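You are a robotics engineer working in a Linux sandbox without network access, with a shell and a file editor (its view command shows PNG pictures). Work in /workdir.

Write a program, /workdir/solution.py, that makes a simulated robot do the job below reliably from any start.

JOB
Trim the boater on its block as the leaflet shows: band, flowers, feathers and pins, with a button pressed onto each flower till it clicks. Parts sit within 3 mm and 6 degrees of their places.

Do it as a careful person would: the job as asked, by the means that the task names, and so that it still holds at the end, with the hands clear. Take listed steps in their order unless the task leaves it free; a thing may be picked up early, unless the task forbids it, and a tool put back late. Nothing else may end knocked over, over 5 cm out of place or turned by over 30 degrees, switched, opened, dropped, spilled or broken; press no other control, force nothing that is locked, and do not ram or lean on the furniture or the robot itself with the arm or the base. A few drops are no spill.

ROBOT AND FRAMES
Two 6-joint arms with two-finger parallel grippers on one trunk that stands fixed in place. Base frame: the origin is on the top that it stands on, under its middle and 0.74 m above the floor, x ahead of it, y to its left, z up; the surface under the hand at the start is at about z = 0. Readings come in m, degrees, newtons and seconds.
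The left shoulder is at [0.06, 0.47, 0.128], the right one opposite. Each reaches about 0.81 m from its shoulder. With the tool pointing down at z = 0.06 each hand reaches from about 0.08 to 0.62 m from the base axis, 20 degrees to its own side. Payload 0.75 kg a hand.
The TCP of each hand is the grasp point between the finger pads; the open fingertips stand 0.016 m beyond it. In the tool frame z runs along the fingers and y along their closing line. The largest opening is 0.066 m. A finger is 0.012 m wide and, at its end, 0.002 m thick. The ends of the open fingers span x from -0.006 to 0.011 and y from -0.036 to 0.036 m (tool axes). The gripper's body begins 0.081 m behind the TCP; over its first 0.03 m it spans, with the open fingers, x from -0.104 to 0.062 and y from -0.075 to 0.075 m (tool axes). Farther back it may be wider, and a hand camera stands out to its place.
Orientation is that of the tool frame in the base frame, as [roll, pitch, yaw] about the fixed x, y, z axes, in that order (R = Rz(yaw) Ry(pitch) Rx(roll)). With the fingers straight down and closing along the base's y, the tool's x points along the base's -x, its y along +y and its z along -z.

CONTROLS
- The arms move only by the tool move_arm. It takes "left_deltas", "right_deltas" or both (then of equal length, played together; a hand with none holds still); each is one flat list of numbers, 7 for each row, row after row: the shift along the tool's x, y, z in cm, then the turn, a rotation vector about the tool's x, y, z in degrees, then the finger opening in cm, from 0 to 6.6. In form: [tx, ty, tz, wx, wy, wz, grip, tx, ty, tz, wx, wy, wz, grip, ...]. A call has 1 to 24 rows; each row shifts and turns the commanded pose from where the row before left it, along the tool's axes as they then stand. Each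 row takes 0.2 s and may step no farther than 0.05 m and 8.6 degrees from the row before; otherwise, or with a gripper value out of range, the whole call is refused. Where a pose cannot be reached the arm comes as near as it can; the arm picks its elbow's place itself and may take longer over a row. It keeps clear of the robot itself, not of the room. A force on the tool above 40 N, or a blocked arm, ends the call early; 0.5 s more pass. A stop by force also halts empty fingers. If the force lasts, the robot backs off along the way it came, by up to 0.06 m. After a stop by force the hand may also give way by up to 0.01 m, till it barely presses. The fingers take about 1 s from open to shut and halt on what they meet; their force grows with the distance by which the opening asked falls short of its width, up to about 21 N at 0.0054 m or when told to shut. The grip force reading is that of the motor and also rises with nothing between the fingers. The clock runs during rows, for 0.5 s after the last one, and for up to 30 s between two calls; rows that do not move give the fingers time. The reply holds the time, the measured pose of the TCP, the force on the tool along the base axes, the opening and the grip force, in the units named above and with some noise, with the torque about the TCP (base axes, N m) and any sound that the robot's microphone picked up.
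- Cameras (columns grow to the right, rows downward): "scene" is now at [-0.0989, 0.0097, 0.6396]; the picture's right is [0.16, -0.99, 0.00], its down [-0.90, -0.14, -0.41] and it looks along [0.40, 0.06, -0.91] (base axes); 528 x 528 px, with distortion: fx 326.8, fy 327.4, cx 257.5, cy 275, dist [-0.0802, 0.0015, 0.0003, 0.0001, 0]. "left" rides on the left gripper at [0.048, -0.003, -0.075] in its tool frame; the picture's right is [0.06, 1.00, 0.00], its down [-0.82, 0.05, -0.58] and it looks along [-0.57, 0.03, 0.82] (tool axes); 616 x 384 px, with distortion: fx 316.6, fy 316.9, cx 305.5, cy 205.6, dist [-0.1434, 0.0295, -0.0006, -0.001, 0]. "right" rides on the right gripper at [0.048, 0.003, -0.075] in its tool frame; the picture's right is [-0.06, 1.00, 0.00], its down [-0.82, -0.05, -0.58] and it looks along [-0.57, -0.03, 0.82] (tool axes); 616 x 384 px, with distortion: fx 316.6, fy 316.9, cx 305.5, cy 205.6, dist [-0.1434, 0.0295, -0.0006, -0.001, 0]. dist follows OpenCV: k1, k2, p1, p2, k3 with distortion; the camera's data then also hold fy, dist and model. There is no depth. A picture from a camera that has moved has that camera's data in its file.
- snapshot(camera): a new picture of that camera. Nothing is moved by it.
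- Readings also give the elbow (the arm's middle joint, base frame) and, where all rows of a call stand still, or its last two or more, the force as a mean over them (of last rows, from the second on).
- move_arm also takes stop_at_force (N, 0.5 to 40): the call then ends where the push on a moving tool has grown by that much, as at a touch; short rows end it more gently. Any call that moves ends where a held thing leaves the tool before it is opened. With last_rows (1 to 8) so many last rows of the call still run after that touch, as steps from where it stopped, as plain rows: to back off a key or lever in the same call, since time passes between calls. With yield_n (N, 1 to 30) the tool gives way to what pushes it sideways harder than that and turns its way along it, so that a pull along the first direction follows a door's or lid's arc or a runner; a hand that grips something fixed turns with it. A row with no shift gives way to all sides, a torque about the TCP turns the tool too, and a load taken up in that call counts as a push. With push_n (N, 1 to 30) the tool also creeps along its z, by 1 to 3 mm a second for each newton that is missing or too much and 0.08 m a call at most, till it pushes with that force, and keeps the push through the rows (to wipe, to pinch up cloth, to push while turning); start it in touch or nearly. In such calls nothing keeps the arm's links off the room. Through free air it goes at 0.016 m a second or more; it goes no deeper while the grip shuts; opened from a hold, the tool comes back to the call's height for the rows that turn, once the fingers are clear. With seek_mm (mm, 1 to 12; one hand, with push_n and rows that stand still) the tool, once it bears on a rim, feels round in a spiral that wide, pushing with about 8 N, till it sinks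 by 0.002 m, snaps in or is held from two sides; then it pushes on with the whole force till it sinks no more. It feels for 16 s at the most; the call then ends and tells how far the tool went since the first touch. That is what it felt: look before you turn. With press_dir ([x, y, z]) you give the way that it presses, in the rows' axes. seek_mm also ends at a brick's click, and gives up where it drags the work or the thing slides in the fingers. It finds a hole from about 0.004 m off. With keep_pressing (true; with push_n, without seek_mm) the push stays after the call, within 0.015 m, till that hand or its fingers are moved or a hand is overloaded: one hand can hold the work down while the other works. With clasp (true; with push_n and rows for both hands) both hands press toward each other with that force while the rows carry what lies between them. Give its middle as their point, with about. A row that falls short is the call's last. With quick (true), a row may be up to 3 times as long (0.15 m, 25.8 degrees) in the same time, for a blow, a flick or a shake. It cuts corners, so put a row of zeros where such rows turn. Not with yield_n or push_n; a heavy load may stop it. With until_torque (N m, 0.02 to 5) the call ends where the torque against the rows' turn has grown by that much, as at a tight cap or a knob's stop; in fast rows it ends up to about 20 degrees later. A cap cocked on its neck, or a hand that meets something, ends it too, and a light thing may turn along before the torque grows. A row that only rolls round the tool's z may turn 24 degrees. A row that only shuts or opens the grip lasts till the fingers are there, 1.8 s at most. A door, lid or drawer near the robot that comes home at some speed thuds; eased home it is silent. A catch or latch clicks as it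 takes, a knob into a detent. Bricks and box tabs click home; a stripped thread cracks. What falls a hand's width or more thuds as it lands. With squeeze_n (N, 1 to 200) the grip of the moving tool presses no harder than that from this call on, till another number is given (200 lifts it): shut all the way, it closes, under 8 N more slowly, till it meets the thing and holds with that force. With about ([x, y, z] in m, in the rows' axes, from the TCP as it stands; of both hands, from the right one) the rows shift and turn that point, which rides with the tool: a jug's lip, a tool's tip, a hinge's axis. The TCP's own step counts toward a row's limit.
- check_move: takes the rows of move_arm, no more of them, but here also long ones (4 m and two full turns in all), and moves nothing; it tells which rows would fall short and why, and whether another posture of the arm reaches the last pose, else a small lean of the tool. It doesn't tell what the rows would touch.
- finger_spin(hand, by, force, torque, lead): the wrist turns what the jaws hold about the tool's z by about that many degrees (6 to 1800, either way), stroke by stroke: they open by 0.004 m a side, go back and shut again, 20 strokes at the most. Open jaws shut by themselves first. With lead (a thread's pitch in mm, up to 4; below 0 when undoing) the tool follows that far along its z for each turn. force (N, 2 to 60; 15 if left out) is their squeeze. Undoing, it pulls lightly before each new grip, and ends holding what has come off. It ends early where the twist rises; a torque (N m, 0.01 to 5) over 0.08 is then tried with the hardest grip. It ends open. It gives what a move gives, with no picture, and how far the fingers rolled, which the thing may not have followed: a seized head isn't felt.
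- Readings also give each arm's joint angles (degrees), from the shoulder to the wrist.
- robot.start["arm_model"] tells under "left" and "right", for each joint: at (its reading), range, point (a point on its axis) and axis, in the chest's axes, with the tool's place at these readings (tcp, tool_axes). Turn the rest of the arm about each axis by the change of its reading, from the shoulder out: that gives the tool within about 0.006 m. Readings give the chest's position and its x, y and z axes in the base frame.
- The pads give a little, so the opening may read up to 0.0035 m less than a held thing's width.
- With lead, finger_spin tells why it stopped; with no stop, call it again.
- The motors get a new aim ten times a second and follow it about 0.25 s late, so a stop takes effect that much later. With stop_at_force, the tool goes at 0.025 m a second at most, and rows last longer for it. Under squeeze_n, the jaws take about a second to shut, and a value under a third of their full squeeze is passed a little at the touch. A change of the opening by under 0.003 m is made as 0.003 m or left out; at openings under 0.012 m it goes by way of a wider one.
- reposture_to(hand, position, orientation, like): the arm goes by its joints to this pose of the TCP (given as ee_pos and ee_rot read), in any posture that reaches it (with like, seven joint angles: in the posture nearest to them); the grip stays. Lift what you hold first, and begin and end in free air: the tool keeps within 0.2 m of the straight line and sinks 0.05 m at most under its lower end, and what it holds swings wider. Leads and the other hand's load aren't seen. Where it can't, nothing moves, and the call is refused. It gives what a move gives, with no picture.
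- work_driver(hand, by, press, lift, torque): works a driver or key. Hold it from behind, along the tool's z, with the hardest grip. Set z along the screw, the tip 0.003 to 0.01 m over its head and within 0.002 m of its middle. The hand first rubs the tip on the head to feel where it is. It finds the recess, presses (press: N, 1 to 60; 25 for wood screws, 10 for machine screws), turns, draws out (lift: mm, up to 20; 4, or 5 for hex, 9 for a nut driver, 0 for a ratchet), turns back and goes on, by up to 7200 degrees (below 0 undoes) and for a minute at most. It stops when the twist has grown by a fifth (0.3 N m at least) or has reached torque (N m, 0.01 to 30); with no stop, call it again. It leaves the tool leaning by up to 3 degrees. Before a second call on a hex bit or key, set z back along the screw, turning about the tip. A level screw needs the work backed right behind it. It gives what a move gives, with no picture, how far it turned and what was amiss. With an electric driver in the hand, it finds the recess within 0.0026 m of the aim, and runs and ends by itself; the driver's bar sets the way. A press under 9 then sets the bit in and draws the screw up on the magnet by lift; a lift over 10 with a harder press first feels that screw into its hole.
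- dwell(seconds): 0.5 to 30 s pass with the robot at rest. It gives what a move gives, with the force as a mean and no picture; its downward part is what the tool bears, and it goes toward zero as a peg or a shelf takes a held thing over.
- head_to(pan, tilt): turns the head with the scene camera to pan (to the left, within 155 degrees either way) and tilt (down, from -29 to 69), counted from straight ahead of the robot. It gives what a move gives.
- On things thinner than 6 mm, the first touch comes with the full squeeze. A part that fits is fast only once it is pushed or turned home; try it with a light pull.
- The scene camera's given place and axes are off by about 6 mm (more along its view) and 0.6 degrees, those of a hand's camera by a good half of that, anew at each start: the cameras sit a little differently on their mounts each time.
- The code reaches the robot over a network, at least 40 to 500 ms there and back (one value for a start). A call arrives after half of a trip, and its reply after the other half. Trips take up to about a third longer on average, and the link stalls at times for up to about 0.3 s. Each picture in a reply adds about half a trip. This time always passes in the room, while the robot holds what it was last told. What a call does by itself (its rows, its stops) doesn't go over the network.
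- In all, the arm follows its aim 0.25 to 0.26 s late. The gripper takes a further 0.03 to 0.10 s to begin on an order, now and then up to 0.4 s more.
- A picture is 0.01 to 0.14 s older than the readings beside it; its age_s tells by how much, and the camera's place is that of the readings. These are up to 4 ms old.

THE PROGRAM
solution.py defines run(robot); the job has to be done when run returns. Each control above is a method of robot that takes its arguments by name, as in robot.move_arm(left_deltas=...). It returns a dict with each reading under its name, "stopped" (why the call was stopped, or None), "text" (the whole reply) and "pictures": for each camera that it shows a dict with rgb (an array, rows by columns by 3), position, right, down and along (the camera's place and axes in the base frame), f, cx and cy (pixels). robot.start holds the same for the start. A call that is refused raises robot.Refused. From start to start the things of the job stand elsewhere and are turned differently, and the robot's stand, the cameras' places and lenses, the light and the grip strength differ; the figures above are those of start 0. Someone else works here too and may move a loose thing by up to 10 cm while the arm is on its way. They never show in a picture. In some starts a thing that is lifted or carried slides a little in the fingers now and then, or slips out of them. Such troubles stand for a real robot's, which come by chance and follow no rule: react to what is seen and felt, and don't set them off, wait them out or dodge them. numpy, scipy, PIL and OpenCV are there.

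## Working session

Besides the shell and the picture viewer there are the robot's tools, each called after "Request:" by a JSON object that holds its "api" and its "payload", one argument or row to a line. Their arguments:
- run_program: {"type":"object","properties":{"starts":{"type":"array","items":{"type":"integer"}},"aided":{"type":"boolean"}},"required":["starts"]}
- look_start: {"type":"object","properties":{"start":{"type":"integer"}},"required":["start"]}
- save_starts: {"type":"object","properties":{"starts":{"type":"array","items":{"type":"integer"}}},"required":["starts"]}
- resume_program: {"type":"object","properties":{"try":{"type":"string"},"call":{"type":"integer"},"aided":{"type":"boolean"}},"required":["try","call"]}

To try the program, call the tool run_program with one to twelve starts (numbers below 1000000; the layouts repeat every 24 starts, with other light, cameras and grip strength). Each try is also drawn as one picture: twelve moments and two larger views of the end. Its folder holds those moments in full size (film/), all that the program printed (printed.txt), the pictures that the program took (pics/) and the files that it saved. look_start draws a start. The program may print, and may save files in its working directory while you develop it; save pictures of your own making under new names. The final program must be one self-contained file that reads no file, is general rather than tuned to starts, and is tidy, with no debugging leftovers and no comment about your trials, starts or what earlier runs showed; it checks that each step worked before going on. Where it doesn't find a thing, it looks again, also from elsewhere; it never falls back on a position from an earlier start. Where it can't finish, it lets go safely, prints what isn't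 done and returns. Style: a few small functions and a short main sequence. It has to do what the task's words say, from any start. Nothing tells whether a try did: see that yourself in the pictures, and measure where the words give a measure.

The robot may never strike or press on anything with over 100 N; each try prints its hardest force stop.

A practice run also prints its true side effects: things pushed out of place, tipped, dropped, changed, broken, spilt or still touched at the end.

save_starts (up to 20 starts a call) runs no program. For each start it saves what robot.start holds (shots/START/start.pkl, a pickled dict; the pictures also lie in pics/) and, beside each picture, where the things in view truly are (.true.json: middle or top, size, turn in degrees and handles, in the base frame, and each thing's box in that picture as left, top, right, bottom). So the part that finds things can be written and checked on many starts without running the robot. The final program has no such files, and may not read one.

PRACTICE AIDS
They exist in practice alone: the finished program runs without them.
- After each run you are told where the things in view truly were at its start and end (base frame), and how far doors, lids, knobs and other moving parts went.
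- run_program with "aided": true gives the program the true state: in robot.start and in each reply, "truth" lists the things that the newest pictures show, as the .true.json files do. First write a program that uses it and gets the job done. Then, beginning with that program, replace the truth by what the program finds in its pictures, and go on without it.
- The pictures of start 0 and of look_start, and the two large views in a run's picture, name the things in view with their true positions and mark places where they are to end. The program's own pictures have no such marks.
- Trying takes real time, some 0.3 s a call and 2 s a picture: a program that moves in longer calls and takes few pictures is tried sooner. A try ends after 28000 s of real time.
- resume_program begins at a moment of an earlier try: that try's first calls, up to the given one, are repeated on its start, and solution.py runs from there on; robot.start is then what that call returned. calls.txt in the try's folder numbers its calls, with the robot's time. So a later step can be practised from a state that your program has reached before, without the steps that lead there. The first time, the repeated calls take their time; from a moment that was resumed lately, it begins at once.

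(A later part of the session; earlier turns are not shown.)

```bash
cd /workdir; cat src/d_arm.py src/e_survey.py
```

```text
# ---------------------------------------------------------------- things and arms

class Trouble(Exception):
    """A step did not work out; it may be tried again."""


FAR = 60.0


def gaps_to(bodies, points):
    """Distance, up to FAR, from points to the nearest of these pairs of pose and solids."""
    flat = points.reshape(-1, 3)
    gaps, squares = np.full(len(flat), FAR), (flat * flat).sum(1)
    for T, pieces in bodies:
        for solid in pieces:
            middle = apply(T, [solid.middle])[0]
            near = np.flatnonzero(squares - flat @ (2 * middle) < (solid.radius + FAR) ** 2 - middle @ middle)
            if len(near):
                gaps[near] = np.minimum(gaps[near], solid.distance(apply(inv(T), flat[near])))
    return gaps.reshape(points.shape[:-1])


def hides(bodies, view, points):
    """Which of these points of the camera's frame lie behind the bodies."""
    rays = -points / norm(points, axis=1, keepdims=True)
    along = points[:, None] + np.r_[2:30:2, 30:160:6][:, None] * rays[:, None]
    return (gaps_to(bodies, apply(view.pose(), along)) < -0.7).any(1)


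def hand_bodies(T, width):
    return [(T, HAND_SOLIDS)] + [(T @ F, FINGER_SOLIDS) for F in finger_frames(width)]


def hand_points(width):
    return np.vstack(HOUSING + both_fingers(FINGER, width))


class Thing:
    """Something with a believed pose: on the table, or riding on a carrier (an arm or a thing)."""

    def __init__(self, cell, name, shape, pieces):
        self.cell, self.belief, self.name, self.shape, self.solids = cell, cell.belief, name, shape, pieces
        self.cloud = np.vstack([s.points[::1 + len(s.points) // 40] for s in pieces])
        self.carrier = self.pivot = self.offset = None
        cell.things[name] = self

    def put(self, T, sigma, carrier=None, pivot=None):
        """Believe it at T in the carrier's frame, give or take sigma about a pivot."""
        self.carrier, self.pivot = carrier, T if pivot is None else pivot
        self.offset = inv(self.pivot) @ T
        self.belief.fade(self.name, sigma)

    def forget(self):
        self.carrier = self.pivot = None

    def located(self):
        return self.pivot is not None and (not isinstance(self.carrier, Thing) or self.carrier.located())

    def local(self):
        return self.pivot @ from_step(self.belief[self.name]) @ self.offset

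    def pose(self):
        return self.carrier.pose() @ self.local() if self.carrier else self.local()

    def look(self, eye):
        """Its shape as it shows from that point of its own frame."""
        return self.shape


FRICTION = np.array([0.08, 0.65, 0.38, 0.1, 0.1, 0.1])      # how far each joint trails its command
STIFFNESS = np.array([43, 280, 230, 10, 37, 10]) * 17.45    # N mm per degree
PLAY = (0.5,) * 3 + (0.1,) * 3                              # what the model of an arm's errors leaves over


class Arm:
    """Moves the true tool pose: it undoes the believed errors of the readings and joint friction."""

    def __init__(self, cell, side):
        self.cell, self.belief, self.side = cell, cell.belief, side
        self.belief.fade(side, (2,) * 6 + (6,) * 3 + (3.5,) * 3 + (0.4,) * 3)
        self.belief.fade(side + ' play', PLAY)
        self.q = None
        self.read()
        self.command, self.opening = links(side, self.q)[1], 66.0
        self.drag, self.sag = np.zeros(6), np.zeros(6)

    def read(self):
        reply = self.cell.reply
        T = shift(*np.multiply(reply[self.side + '_ee_pos'], 1000))
        T[:3, :3] = Rotation.from_euler('xyz', reply[self.side + '_ee_rot'], degrees=True).as_matrix()
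        q = joints(self.side, T)
        if self.q is not None:
            self.belief.fade(self.side + ' play', PLAY, np.exp(-norm(q - self.q) / 40))
        self.q, self.width = q, 1000 * reply[self.side + '_gripper_width']

    def pose(self, q=None):
        error = self.belief[self.side]
        tool = links(self.side, (self.q if q is None else q) + error[:6])[1]
        return shift(*error[6:9]) @ tool @ from_step(self.belief[self.side + ' play'])

    def aim(self, T):
        """The joint readings at which the tool truly has the pose T."""
        error = self.belief[self.side]
        return joints(self.side, shift(*-error[6:9]) @ T @ from_step(-self.belief[self.side + ' play'])) - error[:6]

    def mount(self):
        s = SIDE[self.side]
        return (shift(48, -3 * s, -74.7) @ turn('z', 90 - 3.45 * s) @ turn('x', -35.1)
                @ from_step(self.belief[self.side][9:]))

    def other(self):
        return next(arm for arm in self.cell.arms if arm is not self)

    def load(self):
        return next((t for t in self.cell.things.values() if t.carrier is self), None)

    def bodies(self):
        elbow = links(self.side, self.q)[0]
        return hand_bodies(self.pose(), self.width) + [(elbow, FOREARM_SOLIDS),
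                                                       (elbow @ turn('y', 90 - self.q[2]), UPPER_ARM_SOLIDS)]

    def snapshot(self):
        picture = self.cell.robot.snapshot(camera=self.side)['pictures'][self.side]
        fingers = both_fingers(FINGER_TIP, self.width) + both_fingers(FINGER_ROOT, self.width)
        return View(self, picture, lambda: self.pose() @ self.mount(), [apply(inv(self.mount()), p) for p in fingers])

    def send(self, poses, **options):
        """Command these poses, in rows that the robot accepts; return why it stopped, if it did."""
        rows = []
        for T in poses:
            whole = to_step(inv(self.command) @ T)
            for left in range(int(max(norm(whole[:3]) / 48, norm(whole[3:]) / 8.3)) + 1, 0, -1):
                step = to_step(inv(self.command) @ T) / left
                self.command = self.command @ from_step(step)
                rows.append([*step[:3] / 10, *step[3:], self.opening / 10])
        for first in range(0, len(rows), 24):
            deltas = [float(v) for row in rows[first:first + 24] for v in row]
            self.cell.note(self.cell.robot.move_arm(**{self.side + '_deltas': deltas}, **options))
            if self.cell.reply['stopped']:
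                self.command, self.drag, self.sag = links(self.side, self.q)[1], np.zeros(6), np.zeros(6)
                return self.cell.reply['stopped']
            if any('out of reach' in key for key in self.cell.reply):
                self.rejoin()
                return 'a pose was out of reach'

    def rejoin(self):
        """A row that falls short leaves the commanded pose unknown, so set it anew where the arm is."""
        self.command, self.drag, self.sag = shift(0, 0, 4) @ links(self.side, self.q)[1], np.zeros(6), np.zeros(6)
        angles = Rotation.from_matrix(self.command[:3, :3]).as_euler('xyz', degrees=True)
        self.cell.note(self.cell.robot.reposture_to(
            hand=self.side, position=(place(self.command) / 1000).tolist(), orientation=angles.tolist(),
            like=list(self.cell.reply[self.side + '_joint angles'])))

    def follow(self, path, push=None, rest=2):
        """Take the joints along a path. In free air, learn from where they come to rest; in touch,
        bear down with `push` newtons, all the way or point by point."""
        poses, before = [], self.q
        tips = place(self.pose(self.q + np.vstack([np.zeros(6), np.eye(6)])) @ PADS)
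        strain = np.degrees(tips[0, 2] - tips[1:, 2]) / STIFFNESS
        for q, force in zip(path, np.broadcast_to(push or 0, len(path))):
            self.drag = np.clip(self.drag + (q - before) / 0.2, -1, 1)
            command = q + self.sag + self.drag * FRICTION + force * strain
            poses.append(links(self.side, np.clip(command, *JOINT_STOPS.T))[1])
            before = q
        stop = self.send(poses + poses[-1:] * rest)
        if stop:
            raise Trouble(f'the {self.side} arm was stopped: {stop}')
        if push is None:
            self.sag = np.clip(self.sag + before - self.q, -3, 3)

    def line(self, T, pace=10, **options):
        """Move straight to T, by `pace` millimetres a row."""
        start = self.pose()
        step = to_step(inv(start) @ T)
        count = int(max(norm(step[:3]) / pace, norm(step[3:]) / 4)) + 1
        self.follow([self.aim(start @ from_step(step * (k + 1) / count)) for k in range(count)], **options)

    def descend(self, T, tip=place(PADS), within=0.6, slack=0.8, stride=8, along=(0, 0, -1), patience=20):
        """Come to T along a downward direction, with the point `tip` of the tool on course. If
        something holds it back by more than `patience`, return the height that is left."""
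        goal, along, owed, sag = apply(T, [tip])[0], np.divide(along, -along[2]), 0.0, self.sag
        for _ in range(45):
            at = apply(self.pose(), [tip])[0]
            height = at[2] - goal[2]
            aside = norm((goal - max(height, 0) * along - at)[:2])
            if height < slack and (aside < within or height < -4):
                break
            drop = 0 if height < slack else min(max(height / 2, 3.5), height, stride)
            course = goal - max(height - drop, 0) * along
            askew, slanted = to_step(T @ inv(self.pose()))[3:], T[2, 2] > -0.7
            if aside > 4 or drop > 6 or slanted and norm(askew) > 2.5:
                self.line(shift(*course - goal) @ T, 8)
            else:
                self.steer(at, course, drop * along, 0 if slanted else askew[2])
            owed = max(0, owed + drop + apply(self.pose(), [tip])[0, 2] - at[2])
            within += 0.1 * (not drop)
            if owed > min(patience, 6 + drop) or (owed > 3 and self.cell.reply[self.side + '_wrist_force'][2] > 15):
                self.sag = sag
                self.line(self.pose(), push=0)
                break
            sag = self.sag if owed < 1 else sag
        return apply(self.pose(), [tip])[0, 2] - goal[2]

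    def steer(self, at, course, sink, yaw):
        """Sink a little, and swing the point that is `at` onto its course. The heavy joints stick
        and slip, so they only ever sink, and the swing is left to the wrist."""
        now = self.pose()
        wrist = apply(now, [(0, 0, -HAND)])[0]
        error = course - at - sink - np.cross([0, 0, np.radians(yaw)], at - wrist)
        swing = np.degrees([-error[1], error[0]]) / min((at - wrist)[2], -100)
        self.drag[1:3] *= 1 if sink.any() else 0.7
        self.line(shift(*wrist + sink) @ from_step(0.85 * np.r_[0, 0, 0, swing, yaw]) @ shift(*-wrist) @ now, 3)

    def grip(self, opening, **options):
        self.opening = float(np.clip(opening, 0, 66))
        self.send([self.command] * 5, **options)

    def points(self, path, width, load=()):
        """For each set of joint angles, points of the hand with its load, and of the forearm's axis."""
        return (apply(self.pose(path), np.vstack([hand_points(width), *load])),
                apply(links(self.side, path)[0], [[x, 0, 0] for x in range(0, 301, 50)]))

    def travel(self, T, gap=20):
        """Go to T through free air, by the joints."""
        held = self.load()
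        bodies, load = self.cell.bodies(self, held), [apply(held.local(), held.cloud)] if held else []

        def clearance(path):
            hand, forearm = self.points(path, max(self.width, self.opening), load)
            return np.hstack([gaps_to(bodies, hand), hand[..., 2] - 10, gaps_to(bodies, forearm) - 35]).min(1)

        start, goal = self.q, self.aim(T)
        ends, best, corners = clearance(np.array([start, goal])) - 2, -np.inf, None
        if joint_margin(goal) < -3 or ends[1] < -6:
            raise Trouble(f'the {self.side} arm cannot get there')
        for vias in self.detours(start, goal):
            way = [start, *vias, goal]
            path = np.vstack([self.leg(a, b) for a, b in zip(way, way[1:])])
            along = np.cumsum(norm(np.diff(place(self.pose(np.vstack([start, path]))), axis=0), axis=1))
            slack = np.clip(np.minimum(along, along[-1] - along) / 70 - 0.5, 0, 1)
            least = np.minimum(np.interp(along, (0, along[-1]), ends) if along[-1] < 70 else
                               np.where(along < along[-1] / 2, *ends), gap)
            spare = (clearance(path) - least - slack * (gap - least)).min()
            if spare > best:
                best, corners = spare, way
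            if best > -1:
                break
        if best < -gap / 2:
            raise Trouble(f'the {self.side} arm finds no free way')
        for a, b in zip(corners, corners[1:]):
            path, self.sag = np.vstack([a, self.leg(a, b, 32, 7)]), np.zeros(6)
            self.follow([*path[1:-1], *(b + share * (path[-2] - b) for share in (0.4, 0.12, 0))], rest=3)
        if norm(place(T - self.pose())) > 20:
            raise Trouble(f'the {self.side} arm did not get there')

    def leg(self, a, b, pace=15, swing=5):
        """Joint angles from a to b, so close that the tool steps no farther than pace and swing."""
        poses = links(self.side, np.linspace(a, b, 9))[1]
        steps = np.array([to_step(T) for T in inv(poses[:-1]) @ poses[1:]])
        count = int(8 * max(norm(steps[:, :3], axis=1).max() / pace, norm(steps[:, 3:], axis=1).max() / swing)) + 1
        return np.linspace(a, b, count + 1)[1:]

    def detours(self, start, goal):
        """Ever wider ways between two postures: straight, over the top, then at random."""
        yield []
        for height in (110, 150, 190, 230):
            yield [self.raised(q, height) for q in (start, goal)]
        for spread in np.linspace(0.2, 1, 60):
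            height, back = rng.uniform(100, 260), rng.uniform(0, 0.25) * spread
            middle = start + rng.uniform(0.2, 0.8) * (goal - start) + spread * rng.normal(0, (20, 15, 15, 10, 10, 30))
            yield [self.raised(q, height, back) for q in (start, middle, goal)]

    def raised(self, q, height, back=0.0):
        """A posture with the tool at least that high, drawn in by a share `back` or as the reach demands."""
        T = self.pose(q)
        T[2, 3] = max(T[2, 3], height)
        inward = (place(shoulder(self.side)) - place(T)) * [1, 1, 0]
        options = [self.aim(shift(*share * inward) @ T) for share in back + np.arange(0, 0.4, 0.04)]
        best = next((o for o in options if o[2] > 25), options[-1])
        best[3:] += 360 * np.round((q - best)[3:] / 360)
        return np.clip(best, *JOINT_RANGE.T)

    def park(self):
        home = hand_pose((200, 490 * SIDE[self.side], 260), 0)
        if norm(place(home - self.pose())) > 30:
            self.travel(home)


class Cell:
    """The robot, its two arms and what is known of the things on the table."""

    def __init__(self, robot):
        self.robot, self.reply, self.belief, self.things = robot, robot.start, Belief(), {}
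        self.belief.fade('scene', (5, 5, 8, 0.6, 0.6, 0.6))
        self.arms = [Arm(self, side) for side in SIDE]
        self.room, self.doubts, self.clicks = None, [], 0

    def __getitem__(self, name):
        return self.things[name]

    def note(self, reply):
        self.reply = reply
        heard = str(reply.get('heard'))
        self.clicks += heard.count('snap') + heard.count('click') - heard.count('pop')
        for arm in self.arms:
            arm.read()

    def bodies(self, *skip):
        """Poses and solids of the stand, the things and the arms."""
        return ([(np.eye(4), STAND_SOLIDS)]
                + [(t.pose(), t.solids) for t in self.things.values() if t.located() and t not in skip]
                + [body for arm in self.arms if arm not in skip for body in arm.bodies()])

    def snapshot(self, pan=0, tilt=60):
        """A picture from the head, with both arms out of the way."""
        for arm in self.arms:
            arm.park()
        if norm(np.subtract(self.reply['head pan, tilt'], (pan, tilt))) > 1:
            self.note(self.robot.head_to(pan=pan, tilt=tilt))
        return self.head_view(self.robot.snapshot(camera='scene')['pictures']['scene'])

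    def head_view(self, picture):
        T = shift(*np.multiply(picture['position'], 1000))
        T[:3, :3] = np.transpose([picture['right'], picture['down'], picture['along']])
        return View(None, picture, lambda: T @ from_step(self.belief['scene']))

    def see(self, view, thing, least=0.5):
        """Refine the belief with what a view shows of a thing; return the share that was found."""
        shape = thing.look(place(inv(thing.pose()) @ view.pose()))
        return fit(self.belief, view, shape, thing.pose, least, partial(hides, self.bodies(thing, view.camera), view))

    def match(self, view, thing, guesses, sigma, least=0.5, carrier=None):
        """Put a thing at the guessed pose from which it fits the view best; return the share found."""
        shares = []
        for T in guesses if len(guesses) > 1 else ():
            thing.put(T, sigma, carrier)
            shares.append(self.see(view, thing, 2))
        thing.put(guesses[np.argmax(shares or [0])], sigma, carrier)
        return self.see(view, thing, least)


# ---------------------------------------------------------------- finding things

PITCH = 2.0
GROUND = np.stack(np.meshgrid(np.arange(-80, 680, PITCH), np.arange(-800, 800, PITCH), indexing='ij'), -1)
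IN_REACH = ((abs(np.hypot(GROUND[..., 0] - 60, abs(GROUND[..., 1]) - 470) - 395) < 285)
            & (GROUND[..., 0] > -20) & (abs(GROUND[..., 1]) < 560))
# Hue (an angle in the plane of red and blue over green), its leeway and saturation, counted from the table's colour.
HUES = {'red': (-2, 20, 0.35), 'yellow': (-74, 30, 0.13), 'pink': (35, 30, 0.1), 'blue': (114, 22, 0.3),
        'green': (-117, 22, 0.15), 'purple': (56, 22, 0.25), 'gilt': (-62, 22, 0.3), 'straw': (-70, 35, 0.1),
        'wood': (-37, 22, 0.18), 'navy': (100, 28, 0.28)}
PALE = ('yellow', 'pink', 'straw', 'wood')      # colours that sunlight may bleach


def stencils(inside, around, reach, yaws=(0,)):
    """For each yaw, two masks in the plan's grid, from conditions on x and y."""
    x, y = np.meshgrid(*[np.arange(-reach, reach + 1, PITCH)] * 2, indexing='ij')
    turned = {yaw: np.tensordot(turn('z', -yaw)[:2, :2], [x, y], 1) for yaw in yaws}
    return {yaw: [rule(*xy).astype(np.float32) for rule in (inside, around)] for yaw, xy in turned.items()}


def ring(a, b):
    return lambda x, y: (a <= np.hypot(x, y)) & (np.hypot(x, y) <= b)


def frame(inner, outer):
    return lambda x, y: ((abs(x) >= inner[0]) | (abs(y) >= inner[1])) & (abs(x) <= outer[0]) & (abs(y) <= outer[1])


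def standing(across, yaw):
    """The spread of a thing that stands on the table."""
    return across, across, 0.2, 0.1, 0.1, yaw


class Survey:
    """Searches one picture for the things on the table, by their colours in a plan view."""

    def __init__(self, cell, view):
        self.cell, self.view = cell, view
        logs = np.log(view.rgb + 12)
        self.tones = np.dstack([logs[..., 0] - logs[..., 1], logs[..., 2] - logs[..., 1], logs.mean(-1)])
        self.bleached = np.clip((view.rgb.min(-1) - 225) / 15, 0, 1)
        near = (abs(GROUND - (220, 0)) < (200, 420)).all(-1) & (self.plan(self.free() - self.bleached, 0) > 0.9)
        self.tones -= np.median(self.plan(self.tones, 0)[near] if near.any() else self.tones.reshape(-1, 3), 0)

    def plan(self, image, height):
        pixels = self.view.project(np.pad(GROUND, ((0, 0), (0, 0), (0, 1)), constant_values=height))
        return cv2.remap(image.astype(np.float32), pixels.astype(np.float32), None, cv2.INTER_LINEAR)

    def free(self, *clear):
        """The pixels that show nothing which is already known, but for the things and solids that count as clear."""
        mask, back = np.ones(self.view.rgb.shape[:2], np.float32), inv(self.view.pose())
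        clouds = [apply(back @ T, s.points) for T, pieces in self.cell.bodies(self.view.camera, *clear)
                  for s in pieces if s not in clear]
        for cloud in [c[c[:, 2] > 10] for c in clouds if norm(c, axis=1).min() > 140] + list(self.view.covers):
            if len(cloud):
                cv2.fillConvexPoly(mask, cv2.convexHull(self.view.pixels(cloud).round().astype(np.int32)), 0)
        return mask

    def occupied(self):
        """The places in the plan where something that is already known stands."""
        mask = np.zeros(GROUND.shape[:2], np.float32)
        for T, pieces in self.cell.bodies(*self.cell.arms):
            for cloud in [apply(T, s.points) for s in pieces if apply(T, s.points)[:, 2].min() < 3]:
                cv2.fillConvexPoly(mask, cv2.convexHull(((cloud[:, :2] - GROUND[0, 0]) / PITCH)[:, ::-1].astype(np.int32)), 1)
        return mask

    def like(self, colour, if_bleached=0.6):
        hue, leeway, saturation = HUES[colour]
        off = wrap(np.degrees(np.arctan2(self.tones[..., 1], self.tones[..., 0])) - hue)
        likeness = np.clip(2 * norm(self.tones[..., :2], axis=-1) / saturation - 1, 0, 1) * np.exp(-(off / leeway) ** 4)
        return np.maximum(likeness, if_bleached * self.bleached * (colour in PALE))

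    def dark(self):
        return np.clip(-self.tones[..., 2] / 0.5 - 1, 0, 1)

    def ribbon(self):
        return np.maximum(self.like('navy'), 0.5 * self.dark())

    def share(self, image, points):
        pixels = self.view.project(points).astype(np.float32)
        found, shown = (cv2.remap(layer.astype(np.float32), pixels[None], None, cv2.INTER_LINEAR).sum()
                        for layer in (image, np.ones_like(image)))
        return found / max(shown, 1)

    def spot(self, image, height, masks, least, within=IN_REACH):
        """The pose on the table at which a stencil's inside stands out most from its surround, if it
        does so by `least`. Up to half of it may be hidden."""
        free = self.plan(self.free(), height)
        image, best = self.plan(image, height) * free, None
        doubts = sum(norm(GROUND - point[:2], axis=-1) < 25 for point in self.cell.doubts)
        occupied = self.occupied()
        for yaw, pair in masks.items():
            inside, around = (cv2.filter2D(image, -1, mask, borderType=cv2.BORDER_CONSTANT)
                              / np.maximum(cv2.filter2D(free, -1, mask), mask.sum() / 2) for mask in pair)
            vacant = cv2.filter2D(occupied, -1, pair[0]) < 0.2 * pair[0].sum()
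            score = (inside - around - (0.1 if self.view.camera else 0.4) * doubts) * within * vacant
            if score.max() > least:
                least, best = score.max(), shift(*GROUND.reshape(-1, 2)[score.argmax()]) @ turn('z', yaw)
        return best

    def settle(self, thing, guesses, sigma, least):
        if self.cell.match(self.view, thing, guesses, sigma, least) < least:
            thing.forget()

    def hat(self, thing):
        T = self.spot(self.like('straw'), BRIM_TOP, stencils(ring(0, 122), ring(138, 160), 160), 0.3)
        if T is not None:
            self.settle(thing, [T], standing(10, 3), 0.5)

    def easel(self, thing):
        """An easel close behind the hat: its white front edge, whether it shows its print or its back,
        then its outline along that edge."""
        def support(T):
            edges = outline(self.view, EASEL, inv(self.view.pose()) @ T)
            if not len(edges.points) or any(abs(T[1, 3] - y) < EASEL_WIDTH - 10 for y in taken):
                return -np.inf
            at, low = self.view.pixels(edges.points)[None], apply(self.view.pose(), edges.points)[:, 2] < 10
            score = edge_scores(self.view, at, edges.normals * 2, np.where(low[:, None, None], BRIGHT, ANY))
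            return ((score - 0.3) * cv2.remap(free, at.astype(np.float32), None, cv2.INTER_NEAREST)).sum()

        free = self.free()
        taken = [t.pose()[1, 3] for t in self.cell.things.values() if t.shape is EASEL and t.located()]
        behind = abs(GROUND[..., 0] - self.cell['hat'].pose()[0, 3] - 140) < 70
        behind &= (abs(GROUND[..., 1:] - taken) > EASEL_WIDTH - 40).all(-1)
        brighter = cv2.filter2D(self.tones[..., 2], -1, np.array([[1], [1], [0], [-1], [-1]]) / 2)
        line = stencils(frame((0, 0), (2, 210)), frame((8, 210), (8, 230)), 230, np.arange(-6, 7, 1.5))
        T = self.spot(np.clip(brighter / 0.2, 0, 1), 2, line, 0.4, behind)
        if T is not None:
            ink = cv2.morphologyEx(self.tones[..., 2], cv2.MORPH_BLACKHAT, np.ones((5, 5))) > 0.15
            face = apply(T @ turn('y', 30), block((0, 0), (-150, 150), (20, 170), 5))
            printed = self.share(ink * free, face) > 0.08 * self.share(free * (1 - self.bleached), face)
            way = np.eye(4) if printed else shift(EASEL_DEPTH) @ turn('z', 180)
            T = max((T @ shift(0, y) @ way for y in range(-180, 181, 4)), key=support)
            self.cell.match(self.view, thing, [T], standing(5, 1.5))

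    def holder(self, thing):
        oblong = stencils(frame((0, 0), (100, 30)), frame((110, 44), (124, 58)), 138, range(0, 180, 10))
        within = IN_REACH
        if self.cell['purple feather'].carrier is thing:
            purple = cv2.blur(self.plan(self.like('purple'), HOLDER_TOP + 60), (5, 5)) > 0.5
            within = within & (cv2.dilate(purple.astype(np.uint8), np.ones((41, 41))) > 0)
        T = self.spot(self.like('wood'), HOLDER_TOP / 2, oblong, 0.3, within)
        if T is not None:
            def plumes(H):
                return sum(self.share(self.like(name.split()[0]), apply(H @ shift(x, 0, HOLDER_TOP), block(
                    (-12, 12), (3, 3), (45, 85), 4))) for name, x in HOLES.items() if 'feather' in name)
            self.settle(thing, max(T, T @ turn('z', 180), key=plumes) @ turn('z', (-5, 0, 5)), standing(5, 4), 0.4)

    def band(self, thing):
        hoop = stencils(ring(72, 88), lambda x, y: ring(40, 60)(x, y) | ring(100, 110)(x, y), 110)
        T = self.spot(self.ribbon(), BAND_TOP / 2, hoop, 0.2)
        if T is not None:
            red = self.like('red')
            T = max((T @ turn('z', yaw) for yaw in range(0, 360, 5)),
                    key=lambda B: self.share(red, apply(B, block((88, 110), (-36, 36), (12, 24), 4))))
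            self.settle(thing, [T @ turn('z', yaw) for yaw in (-8, 0, 8)], standing(5, 6), 0.4)

    def flower(self, thing):
        T = self.spot(self.like(thing.name.split()[0]), 7, stencils(ring(0, 19), ring(27, 35), 36), 0.45)
        if T is not None:
            self.cell.match(self.view, thing, [T @ turn('z', yaw) for yaw in (0, 20, 40)], standing(3, 15))

    def button(self, thing):
        T = self.spot(self.like('gilt'), 7, stencils(ring(0, 8), ring(14, 20), 20), 0.55)
        if T is not None:
            self.settle(thing, [T], standing(4, 0.1), 0.7 if self.view.camera else 0)

    def patch(self, part):
        """The pixels that may show a part's patch of colour, also in front of things of other colours. What
        is coloured like the straw must stand out from it, and be crisper than a shadow."""
        colour, band = part.colour, self.cell['band']
        others = [t for t in self.cell.things.values() if isinstance(t, Part) and t is not band
                  and abs(wrap(HUES[t.colour][0] - HUES[colour][0])) > 30]
        free = self.free(*HAT_SOLIDS[:3], *band.solids[:1 if colour in ('red', 'yellow', 'gilt') else 3], *others)
        image, straw = self.like(colour, 0) * free, self.free(*HAT_SOLIDS[:3]) > self.free()
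        if colour in ('yellow', 'gilt') and straw.any():
            blur = partial(cv2.GaussianBlur, ksize=None)
            detail = abs(blur(self.tones[..., 2], sigmaX=0.8) - blur(self.tones[..., 2], sigmaX=2))
            apart = norm(self.tones[..., :2] - np.median(self.tones[straw][:, :2], 0), axis=-1)
            clearly = np.clip(apart / 0.08 - 0.3, 0, 1) * np.clip(blur(detail, sigmaX=2) / 0.025 - 0.6, 0, 1)
            inner = cv2.erode(blur(image, sigmaX=0.8), np.ones((7, 7) if self.view.camera else (3, 3)))
            image = np.where(free > self.free(), inner * clearly, image)
        return image * (1 - 0.7 * self.dark() * (colour == 'blue'))

    def room(self):
        """For each place in the plan, the distance to the nearest unknown thing."""
        strange = self.plan((norm(self.tones[..., :2], axis=-1) > 0.12) * self.free(), 12) > 0.5
        strange = cv2.morphologyEx(strange.astype(np.uint8), cv2.MORPH_OPEN, np.ones((7, 7)))
        return PITCH * cv2.distanceTransform(1 - strange, cv2.DIST_L2, 3)


def clutter_gaps(cell, points):
    """Distance from points to the unknown things on the table, which are taken to be low."""
    i, j = np.moveaxis(np.clip((points[..., :2] - GROUND[0, 0]) / PITCH, 0, np.subtract(cell.room.shape, 1)), -1, 0)
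    return np.hypot(cell.room[i.astype(int), j.astype(int)], np.maximum(points[..., 2] - 25, 0))
```

```bash
cd /workdir; cat src/f_parts.py src/f_strays.py src/g_plan.py
```

```text
# ---------------------------------------------------------------- parts and how to hold them

# A grip is the tool's pose in the part's frame, where the part is `width` thick. Only a grip that
# `sets` is sure enough for putting the part in its place. From one that is too slanted, the part
# is let go on the table with a `lean`, to be taken anew.
Grip = namedtuple('Grip', 'tool cost opening width squeeze sets lean', defaults=[200, True, 0])
# A patch is a part's most telling spot of colour; without a colour, it has that of the part's name.
Patch = namedtuple('Patch', 'colour middle radius')
# A part looks the same after each `period` of yaw (0 if it is round). Its `tip` meets its place when
# it is still `entry` above it. It is let go `drop` above it, as a part that is pressed on its seat
# jolts the hat, and may end `leeway` degrees off. In the hand, its distance from the camera may be
# mistaken by `illusion`. Each of its `tries` is an offset along and across the camera's sight, and
# how far the hand may be held back. `search` finds it on the table; `rights` are pinches that line it
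# up. If it falls, it may come to `tilt` so far, show its `back` and need one of its `rescues` as a grip.
Kind = namedtuple('Kind', 'shape solids grips patch period tip entry drop leeway illusion tries search rights '
                          'tilt back rescues', defaults=[0, [(0, 0, 20)] * 2, None, (), 180, None, []])
BUTTON_TRIES = [(0, 0, 2.6), (-1.1, 0, 2.6), (1.1, 0, 2.6), (0, 1.1, 2.6), (0, -1.1, 2.6), (0, 0, 20)]
SHAFT_TRIES = [(0, 0, 20), (0, 0, 20), (2.2, 0, 20), (-2.2, 0, 20)]


def pinch(point, yaw, tilt=0, roll=0, short=0):
    return hand_pose(point, yaw, tilt, roll) @ shift(0, 0, -short) @ inv(PADS)


def low_pinches(steepest, *jaws):
    """Grips on a flat thing, with the fingertips just off the ground. Those that lean most reach
    under the brim, but their camera sees too little of where the thing is to set it."""
    leans = (0, 0, 0), (15, 0, 0), (30, 0, 0), (42, 0, 0), (42, 0, 3), (15, 180, 0), (30, 180, 0)
    return [Grip(pinch((-short, 0, 1.5 + 7.8 * np.cos(np.radians(tilt - 40))), 0, tilt, roll),
                 (tilt / 30) ** 2 + roll / 180 + short / 2, *jaws, sets=roll or tilt <= steepest)
            for tilt, roll, short in leans]


def slanted_pinches(height, *jaws):
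    """Grips on a flat thing from its edge and from its back."""
    return [Grip(pinch((0, 0, height), 0, tilt, short=3.5), min(tilt / 35, 5.5) ** 2, *jaws, sets=False,
                 lean=tilt - (52 if tilt < 110 else 72)) for tilt in range(60, 221, 20)]


def side_pinches(height, yaws, *jaws):
    """Grips on a slender thing that lies flat."""
    return [Grip(pinch((0, 0, height), yaw, tilt, short=2.5), tilt / 15, *jaws, sets=tilt < 70, lean=90 * (tilt > 70))
            for yaw in yaws for tilt in (48, 58, 75, 90, 110)]


def wall_pinches(angle):
    """Grips on the band's wall, at that angle from its bow."""
    x, y = np.cos(np.radians(angle)), np.sin(np.radians(angle))
    normal = np.degrees(np.arctan2(y / 72.8, x / 83))
    return [Grip(pinch((83 * x, 72.8 * y, 14), normal + way), 2, 26, 3, sets=False) for way in (90, -90)]


TUBE_GRIPS = [Grip(pinch((-95, 0, 14), 0, tilt, roll), abs(tilt) / 12 + roll / 90, 64, 48, sets=not roll)
              for tilt in (-15, 0, 15, 30) for roll in (0, 180)]
WALL_GRIPS = [grip for angle in (50, 90, 130, 230, 270, 310) for grip in wall_pinches(angle)]
FLOWER_GRIPS = low_pinches(30, 54, 44.7, 3)
PEARL_GRIPS = [Grip(pinch((0, 0, 33), 0, tilt), tilt / 30, 28, 14.5) for tilt in (0, 12, 25)]
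VANE_GRIPS = [Grip(shift(0, 2.7, 68) @ turn('x', -4) @ pinch((0, 0, 0), yaw, tilt), 0, 24, 6.3, 10, False)
              for yaw in (0, 180) for tilt in (15, 30, 45, 55)]
FERRULE_GRIPS = [Grip(pinch((0, 0, 12), yaw, tilt), 0, 22, 10, 4)
                 for yaw in (-120, -90, -60, 45, 90, 105, 120) for tilt in (50, 60)]
KINDS = {
    'band': Kind(BAND, solids(np.vstack([drum(85, 75, 0, BAND_TOP), oval(40, 35, 0)]), BOW, LUGS), TUBE_GRIPS + WALL_GRIPS,
                 Patch('navy', (0, 0, 13), 85), period=360, tip=0, entry=CROWN_TOP - BRIM_TOP, drop=2.5, leeway=0.8,
                 search=Survey.band, rights=TUBE_GRIPS[::2], tilt=45),
    'flower': Kind(FLOWER, solids(lathe((23, 0), (23, 5), (15, FLOWER_TOP))), FLOWER_GRIPS,
                   Patch(None, (0, 0, 5), 20), period=60, tip=0, entry=PEG_TOP - BRIM_TOP, drop=9, leeway=4, illusion=2,
                   search=Survey.flower, rights=FLOWER_GRIPS[:3], back=FLOWER_BACK, rescues=slanted_pinches(4, 54, 44.7, 3)),
    'button': Kind(BUTTON, solids(*BUTTON[0].pieces), low_pinches(15, 28, 18), Patch('gilt', (0, 0, 7), 8), period=0,
                   tip=0, entry=PEG_TOP - BRIM_TOP - FLOWER_TOP, drop=2, leeway=20, illusion=12, tries=BUTTON_TRIES,
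                   search=Survey.button, back=BUTTON_BACK, rescues=slanted_pinches(6, 28, 17)),
    'pin': Kind(PIN, solids(PEARL, lathe((4, 0), (3, 28)), SHAFT), PEARL_GRIPS, Patch('gilt', (0, 0, 13), 12), period=0,
                tip=-SHAFT_LENGTH, entry=SHAFT_LENGTH, drop=8, leeway=6, illusion=12, tries=SHAFT_TRIES,
                tilt=150, rescues=side_pinches(33, [0], 28, 14.5)),
    'feather': Kind(None, solids(FERRULE, np.vstack(VANE), SHAFT), VANE_GRIPS + FERRULE_GRIPS,
                    Patch(None, (0, 2.7, 62), 35), period=360, tip=-SHAFT_LENGTH, entry=SHAFT_LENGTH, drop=8, leeway=3.5,
                    illusion=5, tries=SHAFT_TRIES, rights=VANE_GRIPS, tilt=150,
                    rescues=side_pinches(12, range(0, 360, 30), 22, 10, 4))}


class Part(Thing):
    """A thing that belongs at the pose `spot` on its `seat`; a button also has a flower as its `base`."""

    def __init__(self, cell, name, seat, spot, base=None):
        self.kind = KINDS[name.split()[-1]]
        super().__init__(cell, name, self.kind.shape or PLUMES[name.split()[0]], self.kind.solids)
        self.seat, self.spot, self.grip, self.seen, self.troubles, self.settings = seat, spot, None, False, 0, 0
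        self.base, self.known, self.fumbled, self.slim = base, False, False, self.kind.tip != 0 or self.kind.period == 0
        self.colour = self.kind.patch.colour or name.split()[0]
        self.grips, self.turns, self.lost = self.kind.grips, turn('z', np.arange(0, 360, self.kind.period or 30)), None

    def stray(self):
        """Note that it may from now on lie anyhow, and so may any button that could be taken for it."""
        T = self.pose()
        for part in self.cell.things.values():
            if part is self or self.base and part.shape is self.shape:
                part.lost, part.seen, part.grips = T, False, self.kind.grips + self.kind.rescues
                part.turns = turn('z', np.arange(0, 360, self.kind.period or 15))

    def mark(self, T):
        """Where its patch is if it has the pose T."""
        return apply(T, [self.kind.patch.middle])[0]

    def stands(self):
        """Whether it stands upright on the table."""
        return not self.carrier and abs(self.pose()[2, 3]) < 3 and self.pose()[2, 2] > 0.998

    def goal(self):
        return self.seat.pose() @ self.spot

    def holder(self):
        return self.carrier if isinstance(self.carrier, Arm) else None

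    def look(self, eye):
        """Felt and feathers are squashed by the fingers."""
        shape = self.kind.back if eye[2] < 0 and self.kind.back else self.shape
        if self.holder() and self.grip.squeeze < 200:
            return squashed(shape, self.local()[1, :3], np.clip(self.carrier.width / self.grip.width, 0.6, 1))
        return shape

    def spread(self, sigma):
        """A picture tells nothing of how a button is turned."""
        return sigma * np.where(np.arange(6) < 3, 1, 0.05 if self.kind is KINDS['button'] else 1)

    def rest(self, T, seat):
        """Believe it let go at T on a seat, or on the table. A peg leaves a flower little play."""
        play = 0.4 if seat and self.kind is KINDS['flower'] else 1
        self.put(T, self.spread(np.array([play, play, 1, 2.5, 2.5, 3])), seat)

    def sits(self, way=2.8, angle=None):
        """Whether it is in its place, with a margin for what the cameras cannot tell."""
        if self.carrier is not self.seat:
            return False
        off = inv(self.goal()) @ self.pose()
        yaw = wrap(heading(off), self.kind.period) if self.kind.period else 0
        turned = np.hypot(yaw, np.degrees(np.arccos(min(off[2, 2], 1))))
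        return norm(place(off)) < way and turned < (angle or self.kind.leeway + 0.4 * (self.settings - 1))


def leaflet(cell):
    """The things of the job, and its parts in the order of the leaflet's steps. Those that later
    steps may disturb come up a second time, to be checked."""
    hat = Thing(cell, 'hat', hat_shape(PEGS.values()), HAT_SOLIDS)
    holder = Thing(cell, 'holder', HOLDER, solids(HOLDER_BLOCK))
    for number in range(3):
        Thing(cell, f'easel {number}', EASEL, EASEL_SOLIDS)
    band = Part(cell, 'band', hat, shift(0, 0, BRIM_TOP) @ turn('z', -90))
    flowers = [Part(cell, f'{colour} flower', hat, shift(*peg, BRIM_TOP) @ turn('z', 30)) for colour, peg in PEGS.items()]
    buttons = [Part(cell, f'{flower.name}\'s button', hat, flower.spot @ shift(0, 0, FLOWER_TOP + 1), flower)
               for flower in flowers]
    pins = [Part(cell, name, band, shift(*tube)) for name, tube in zip(('first pin', 'second pin'), PLAIN_TUBES)]
    feathers = [Part(cell, name, band, shift(*tube) @ turn('z', 90))
                for name, tube in zip(('green feather', 'purple feather'), BOW_TUBES[::-1])]
    for part in pins + feathers:
        part.put(shift(HOLES[part.name], 0, HOLDER_TOP), (1, 1, 0.3, 2, 2, 2), holder)
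    return [band, *flowers, *buttons, *flowers, band, *(pins + feathers) * 2]
# ---------------------------------------------------------------- parts that lie anyhow

def find_patch(views, part, near, heights, least):
    """The point at which the views agree best on a part's patch of colour, the nearer to `near` the better."""
    surveys, radius, point = [Survey(part.cell, view) for view in views], part.kind.patch.radius, None
    images = [survey.patch(part) for survey in surveys]
    inside, around = stencils(ring(0, radius), ring(radius + 6, radius + 14), radius + 14)[0]
    doubts = sum(norm(GROUND - doubt[:2], axis=-1) < radius + 10 for doubt in part.cell.doubts)
    weight = IN_REACH * 0.4 ** doubts / (1 + (norm(GROUND - near[:2], axis=-1) / 150) ** 2)
    bodies, filler = part.cell.bodies(*part.cell.arms, part), np.ones((1 + radius // 5 * 2,) * 2)
    for height in heights:
        plan = np.mean([cv2.morphologyEx(survey.plan(image, height), cv2.MORPH_CLOSE, filler)
                        for survey, image in zip(surveys, images)], 0)
        score = weight * cv2.filter2D(plan ** 2, -1, inside / inside.sum() - around / around.sum())
        best = np.r_[GROUND.reshape(-1, 2)[score.argmax()], height]
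        if score.max() > least and (len(views) == 1 or gaps_to(bodies, best + [(0, 0, 0), (0, 0, 5)]).min() > -3):
            least, point = score.max(), best
    return point


def edges_at(view, part, T):
    relative = inv(view.pose()) @ T
    return outline(view, part.look(place(inv(relative))), relative)


def promise(views, part, T, reach):
    """How well a part's outlines meet the edges in the views if it is moved a little from T, and where to."""
    total, count = 0, 1
    for view in views:
        edges = edges_at(view, part, T)
        if len(edges.points) > 7:
            pixels, score = best_shift(view, edges, np.eye(2) * reach ** 2)
            T = shift(*view.pose()[:3, :2] @ (pixels / view.focus * edges.points[:, 2].mean())) @ T
            total, count = total + score * len(edges.points), count + len(edges.points)
    return total / np.sqrt(count), T


def support(views, part, T, tilting):
    """Fit a part to the views from the pose T; return how well they bear that out, the share found and the pose."""
    part.put(T, (3, 3, 3, tilting, tilting, 10))
    shares = []
    for view in views * 2:
        part.belief.loosen(part.name, (1, 1, 1, 0, 0, 0))
        shares.append(part.cell.see(view, part, 0.4))
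    shares = np.array(shares[len(views):])
    bodies = part.cell.bodies(*part.cell.arms, part)
    outlines = [np.reshape(edges_at(view, part, part.pose()).points, (-1, 3)) for view in views]
    counts = np.array([np.sum(~hides(bodies, *seen)) for seen in zip(views, outlines)]) * (shares > 0)
    share = shares @ counts / (counts.sum() + 1)
    return (share - 0.4) * np.sqrt(counts.sum()) * (1 if tilting > 1 else 1.12), share, part.pose()


def recognise(views, part, point):
    """The best support for a part whose patch is about at that point. All attitudes are tried, at random
    and then more finely. It must rest on something; in doubt, it stands upright."""
    def merit(trial):
        cloud = apply(trial[-1], part.cloud)
        gap = min(gaps_to(bodies, cloud).min(), cloud[:, 2].min())
        astray = norm(part.mark(trial[-1]) - point) / (radius + 10)
        return trial[0] / (1 + astray ** 2 + (gap / (20 if gap > 0 else 10)) ** 2)

    def likeliest(poses, count, reach=0):
        trials = [promise(views, part, T, reach + 2 + radius / 8) for T in poses]
        return [T for _, T in sorted(trials, key=merit, reverse=True)[:count]]

    there, bodies = shift(*point), part.cell.bodies(*part.cell.arms, part)
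    middle, radius = shift(*part.kind.patch.middle), part.kind.patch.radius
    tilts = np.degrees(np.arccos(rng.uniform(np.cos(np.radians(part.kind.tilt)), 1, 400)))
    anyhow = turn('z', rng.uniform(0, 360, 400)) @ turn('y', tilts) @ turn('z', rng.uniform(0, 360, 400))
    poses = likeliest(there @ anyhow @ inv(middle), 10)
    finer = [T @ middle @ from_step(np.r_[0, 0, 0, rng.normal(0, 8, 3)]) @ inv(middle) for T in poses * 12]
    level = there @ turn('z', np.arange(0, part.kind.period or 1, 6)) @ inv(middle)
    guesses = [(T, 12) for T in poses[:5] + likeliest(finer, 5)] + [(T, 0.1) for T in likeliest(level, 2, 5)]
    best = max((support(views, part, *guess) for guess in guesses), key=merit)
    return merit(best), *best[1:]


def sift_band(views, band, near, count=2000):
    """Likely poses of the band, each with its score: random poses that lean on something near where it
    was are sifted, ever more finely, for how much of the wall falls on navy and of the bow on red."""
    def colours(view, image, points):
        pixels = view.project(apply(poses, points)).astype(np.float32)
        return cv2.remap(image, pixels, None, cv2.INTER_LINEAR, borderValue=(0.25, 0.25)).mean(1)

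    images = []
    for search in [Survey(band.cell, view) for view in views]:
        free = search.free(*HAT_SOLIDS, *EASEL_SOLIDS)[..., None]
        images.append(np.where(free, np.dstack([search.ribbon(), search.like('red')]), 0.25))
    for _ in range(4):
        lean, tilt = rng.uniform(0, 360, count), rng.uniform(0, band.kind.tilt, count)
        poses = turn('z', lean) @ turn('y', tilt) @ turn('z', rng.normal(heading(near), 25, count) - lean)
        poses[:, :3, 3] = np.c_[rng.normal(near[:2, 3], 40, (count, 2)), rng.uniform(0, 80, count)]
        for spread in 10 * 0.8 ** np.arange(9):
            score = 0
            for view, image in zip(views, images):
                image = cv2.GaussianBlur(image, None, 0.5 + spread / 2 * view.focus[0] / norm(place(view.pose() - near)))
                score = score + colours(view, image, WALL)[:, 0] + 0.3 * colours(view, image, KNOT)[:, 1]
            score *= (poses[:, 2, 2] > 0.7) & (abs(apply(poses, WALL)[..., 2].min(1) - 18) < 21)
            best, steps = poses[np.argsort(-score)[:count // 10]], rng.normal(0, spread, (6, count))
            poses = np.repeat(best, 10, 0) @ turn('x', steps[3] / 2) @ turn('y', steps[4] / 2) @ turn('z', steps[5])
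            poses[:, :3, 3] += steps[:3].T / 1.5
        yield score.max() / len(views), best[0]


def trace(view, part):
    """Put a part that has gone astray roughly where one view shows it, if that is near where it was lost."""
    found = part.pose() if part.located() else None
    part.forget()
    if part.shape is BAND:
        score, T = max(sift_band([view], part, part.lost), key=itemgetter(0))
        found = T if score > 0.33 and found is None else found
    else:
        point = find_patch([view], part, part.mark(part.lost), [BRIM_TOP], 0.1)
        if point is not None:
            ray = np.vstack([view.on_plane(view.project([point]), height) for height in range(110, 0, -5)])
            met = np.minimum(gaps_to(part.cell.bodies(*part.cell.arms), ray), ray[:, 2]) < 6
            found = shift(*ray[met.argmax()] - part.mark(part.lost)) @ part.lost
    if found is not None:
        part.put(found, (5, 5, 5, 5, 5, 5))


def identify(views, part, T):
    """How a part lies near T, by several views: the share of its outlines that shows, and its pose."""
    if part.shape is BAND:
        return max((support(views, part, guess, 6) for _, guess in sift_band(views, part, T)), key=itemgetter(0))[1:]
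    point, best = find_patch(views, part, part.mark(T), range(5, 130, 5), 0.04), (0, 0, T)
    for spread in (0, 5, 5):
        if point is not None and best[1] < 0.8:
            best = max(best, recognise(views, part, rng.normal(point, spread)), key=itemgetter(0))
    return best[1:]
# ---------------------------------------------------------------- choosing poses

STANDOFF, DETOUR, HOPELESS = 70, 5, 60
Choice = namedtuple('Choice', 'cost arm grip tool')


def strain(arm, poses, width, bodies):
    """What each of these tool poses costs an arm, for lack of reach or of room."""
    q = arm.aim(poses.reshape(-1, 4, 4))
    margin = joint_margin(q)
    cost, able = np.full(len(q), np.inf), margin > 2
    if able.any():
        hand, forearm = arm.points(q[able], width)
        scale = 1 + np.maximum(-hand_points(width)[:, 2], 0) / 50
        hand_gaps, arm_gaps = np.minimum(gaps_to(bodies, hand), hand[..., 2] + 8), gaps_to(bodies, forearm) - 35
        gaps, blocked = np.hstack([hand_gaps / scale, arm_gaps / 4]), np.hstack([hand_gaps, arm_gaps]).min(1) < -3
        clutter = (clutter_gaps(arm.cell, hand) / scale).min(1)
        cost[able] = (np.maximum(25 - margin[able], 0) / 10) ** 2 + (np.maximum(5 - gaps.min(1), 0) / 1.8) ** 2
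        cost[able] += np.maximum(6 - clutter, 0) + norm(q[able] - arm.q, axis=1) / 200 + HOPELESS * blocked
    return cost.reshape(poses.shape[:-2])


def access(arm, part, grip, tools, rise, *skip):
    """What it costs to hold a part at each of these tool poses, to come there and to leave. A part
    comes out of a seat by a `rise`, and off the table along the fingers."""
    bodies = arm.cell.bodies(*arm.cell.arms, part, *skip)
    back = [tools @ shift(0, 0, -way) for way in (0, 12, 30, STANDOFF)]
    up = [shift(0, 0, way) @ tools for way in (rise / 2, rise + 30) if rise]
    cost = strain(arm, np.array(back + up), grip.opening, bodies).max(0) + grip.cost
    if not rise:
        cloud = apply(np.array(back[1:3]) @ inv(grip.tool), part.cloud)
        cost += 2 * np.maximum(1 - gaps_to(bodies, cloud).min((0, 2)), 0)
    return cost


def ways_to_hold(part, T, rise, arms, grips, jitter=0):
    """For each arm and grip, the best way to hold a part that has the pose T, or each of a column of poses."""
    choices = []
    for arm in arms:
        for grip in grips:
            tools = part.turns @ grip.tool
            costs = np.atleast_2d(access(arm, part, grip, T @ tools, rise)).max(0) + jitter * rng.random(len(tools))
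            choices.append(Choice(costs.min(), arm, grip, tools[costs.argmin()]))
    return choices


def cheapest(choices, what):
    best = min(choices, key=lambda choice: choice.cost, default=None)
    if best is None or best.cost > HOPELESS:
        raise Trouble(f'there is no way to {what}')
    return best


def ways_to_set(part):
    choices = ways_to_hold(part, part.goal(), part.kind.entry, part.cell.arms, part.grips)
    return [choice if choice.grip.sets else choice._replace(cost=np.inf) for choice in choices]


def crowding(one, other):
    """What it costs to have both hands on a part, with these grips."""
    tools = np.array([other.tool @ shift(0, 0, -way) for way in (0, STANDOFF / 2, STANDOFF)])
    gap = gaps_to(hand_bodies(one.tool, one.opening), apply(tools, hand_points(other.opening))).min()
    return (max(25 - gap, 0) / 4) ** 2


def onward(part, settings):
    """For each arm and grip, the cost of getting the part to its place from there: at once, or
    after it was taken anew. A part that can stand is set down for that, the others are handed over."""
    def anew(way, other):
        if part.kind.tip and not way.grip.lean:
            return crowding(way.grip, other.grip) if other.arm is not way.arm else np.inf
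        return 0

    able = [other for other in settings if other.cost < HOPELESS]
    return [min([way.cost] + [DETOUR + other.cost + anew(way, other) for other in able]) for way in settings]


def choose_grip(part, rest):
    rise = part.kind.entry if part.carrier else 0
    choices = ways_to_hold(part, part.pose(), rise, part.cell.arms, part.grips, 2 * part.troubles)
    return cheapest([c._replace(cost=c.cost + more) for c, more in zip(choices, rest)], f'take the {part.name}')


def choose_relay(arm, part):
    """A free place on the table where this arm can leave a part for a better grip."""
    cell, grip = part.cell, part.grip
    lean = from_step(np.r_[0, 0, 0, grip.lean * grip.tool[:3, 1]])
    height = max(-apply(lean, part.cloud)[:, 2].min(), 12 - apply(lean @ grip.tool, np.vstack(HOUSING))[:, 2].min())
    spots = np.vstack([shift(*point) @ turn('z', range(0, 360, 30)) @ lean
                       for point in block((70, 400), (-210, 360), (height, height), 30)])
    cloud = apply(spots, part.cloud)
    room = np.minimum(gaps_to(cell.bodies(*cell.arms, part), cloud), clutter_gaps(cell, cloud)).min(1)
    costs = norm(place(spots) - (130, 0, 0), axis=1) / 50 + (np.maximum((55 if grip.lean else 35) - room, 0) / 8) ** 2
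    costs += 2 * part.troubles * rng.random(len(costs))
    spots, costs = spots[np.argsort(costs)[:900]], np.sort(costs)[:900]
    costs += access(arm, part, grip, spots @ grip.tool, 0) - grip.cost
    best, choices = min(ways_to_set(part), key=lambda way: way.cost), []
    for k in np.argsort(costs)[:60]:
        take = 0 if grip.lean else ways_to_hold(part, spots[k], 0, [best.arm], [best.grip])[0].cost
        choices.append(Choice(costs[k] + min(take, HOPELESS / 2), arm, grip, spots[k]))
    return cheapest(choices, f'set the {part.name} down').tool


def choose_meeting(giver, part):
    """Where to hold out a part, and the other hand's grip on it."""
    taker, bodies, choices = giver.other(), part.cell.bodies(*part.cell.arms, part), []
    places = np.array([shift(x, y, z) @ turn('z', yaw) for x in (150, 200, 250) for y in (-60, 0, 60)
                       for z in (130, 170) for yaw in range(0, 360, 15)])
    held = inv(part.local())
    giving = strain(giver, np.array([places @ held @ shift(0, 0, -way) for way in (0, STANDOFF)]), 24, bodies).max(0)
    for way in ways_to_set(part):
        if way.arm is taker and way.cost < HOPELESS:
            tools = np.array([way.grip.tool @ shift(0, 0, -back) for back in (0, STANDOFF)])
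            costs = giving + strain(taker, places @ tools[:, None], way.grip.opening, bodies).max(0)
            cost = costs.min() + way.cost + crowding(part.grip, way.grip)
            choices.append(Choice(cost, taker, way.grip, places[costs.argmin()]))
    return cheapest(choices, f'hand the {part.name} over')


def vantages(point, distance, yaws, tilts):
    """Tool poses whose camera sees a point past the fingertips."""
    ahead = np.array([48, 0, -75]) + distance * np.array([-0.34, 0, 0.94])
    return np.array([hand_pose(point, yaw, tilt) @ shift(*-ahead) for yaw in yaws for tilt in tilts])


def view_from(arms, point, distance, yaw=None, tilt=15, opening=66, shunned=()):
    """Take a picture of a point with a hand camera, about from that side, with that lean and
    not from near the shunned places."""
    cell, choices = arms[0].cell, []
    yaws, tilts = np.arange(-180, 180, 20), np.arange(0, 46, 15)
    poses = vantages(point, distance, yaws, tilts)
    wish = (abs(wrap(yaws - (yaws if yaw is None else yaw)))[:, None] / 20 + abs(tilts - tilt) / 15).ravel()
    for arm in arms:
        bodies = cell.bodies(*cell.arms)
        costs = wish + 5 * strain(arm, shift(0, 0, -20) @ poses, 66, bodies)
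        for eye in shunned:
            costs += 25 * np.exp(-(norm(place(poses @ arm.mount()) - eye, axis=1) / (0.35 * distance)) ** 2)
        choices.append(Choice(costs.min(), arm, None, poses[costs.argmin()]))
    _, arm, _, T = cheapest(choices, 'look there')
    arm.other().park()
    arm.opening = opening
    arm.travel(T, 30)
    return arm.snapshot()
```

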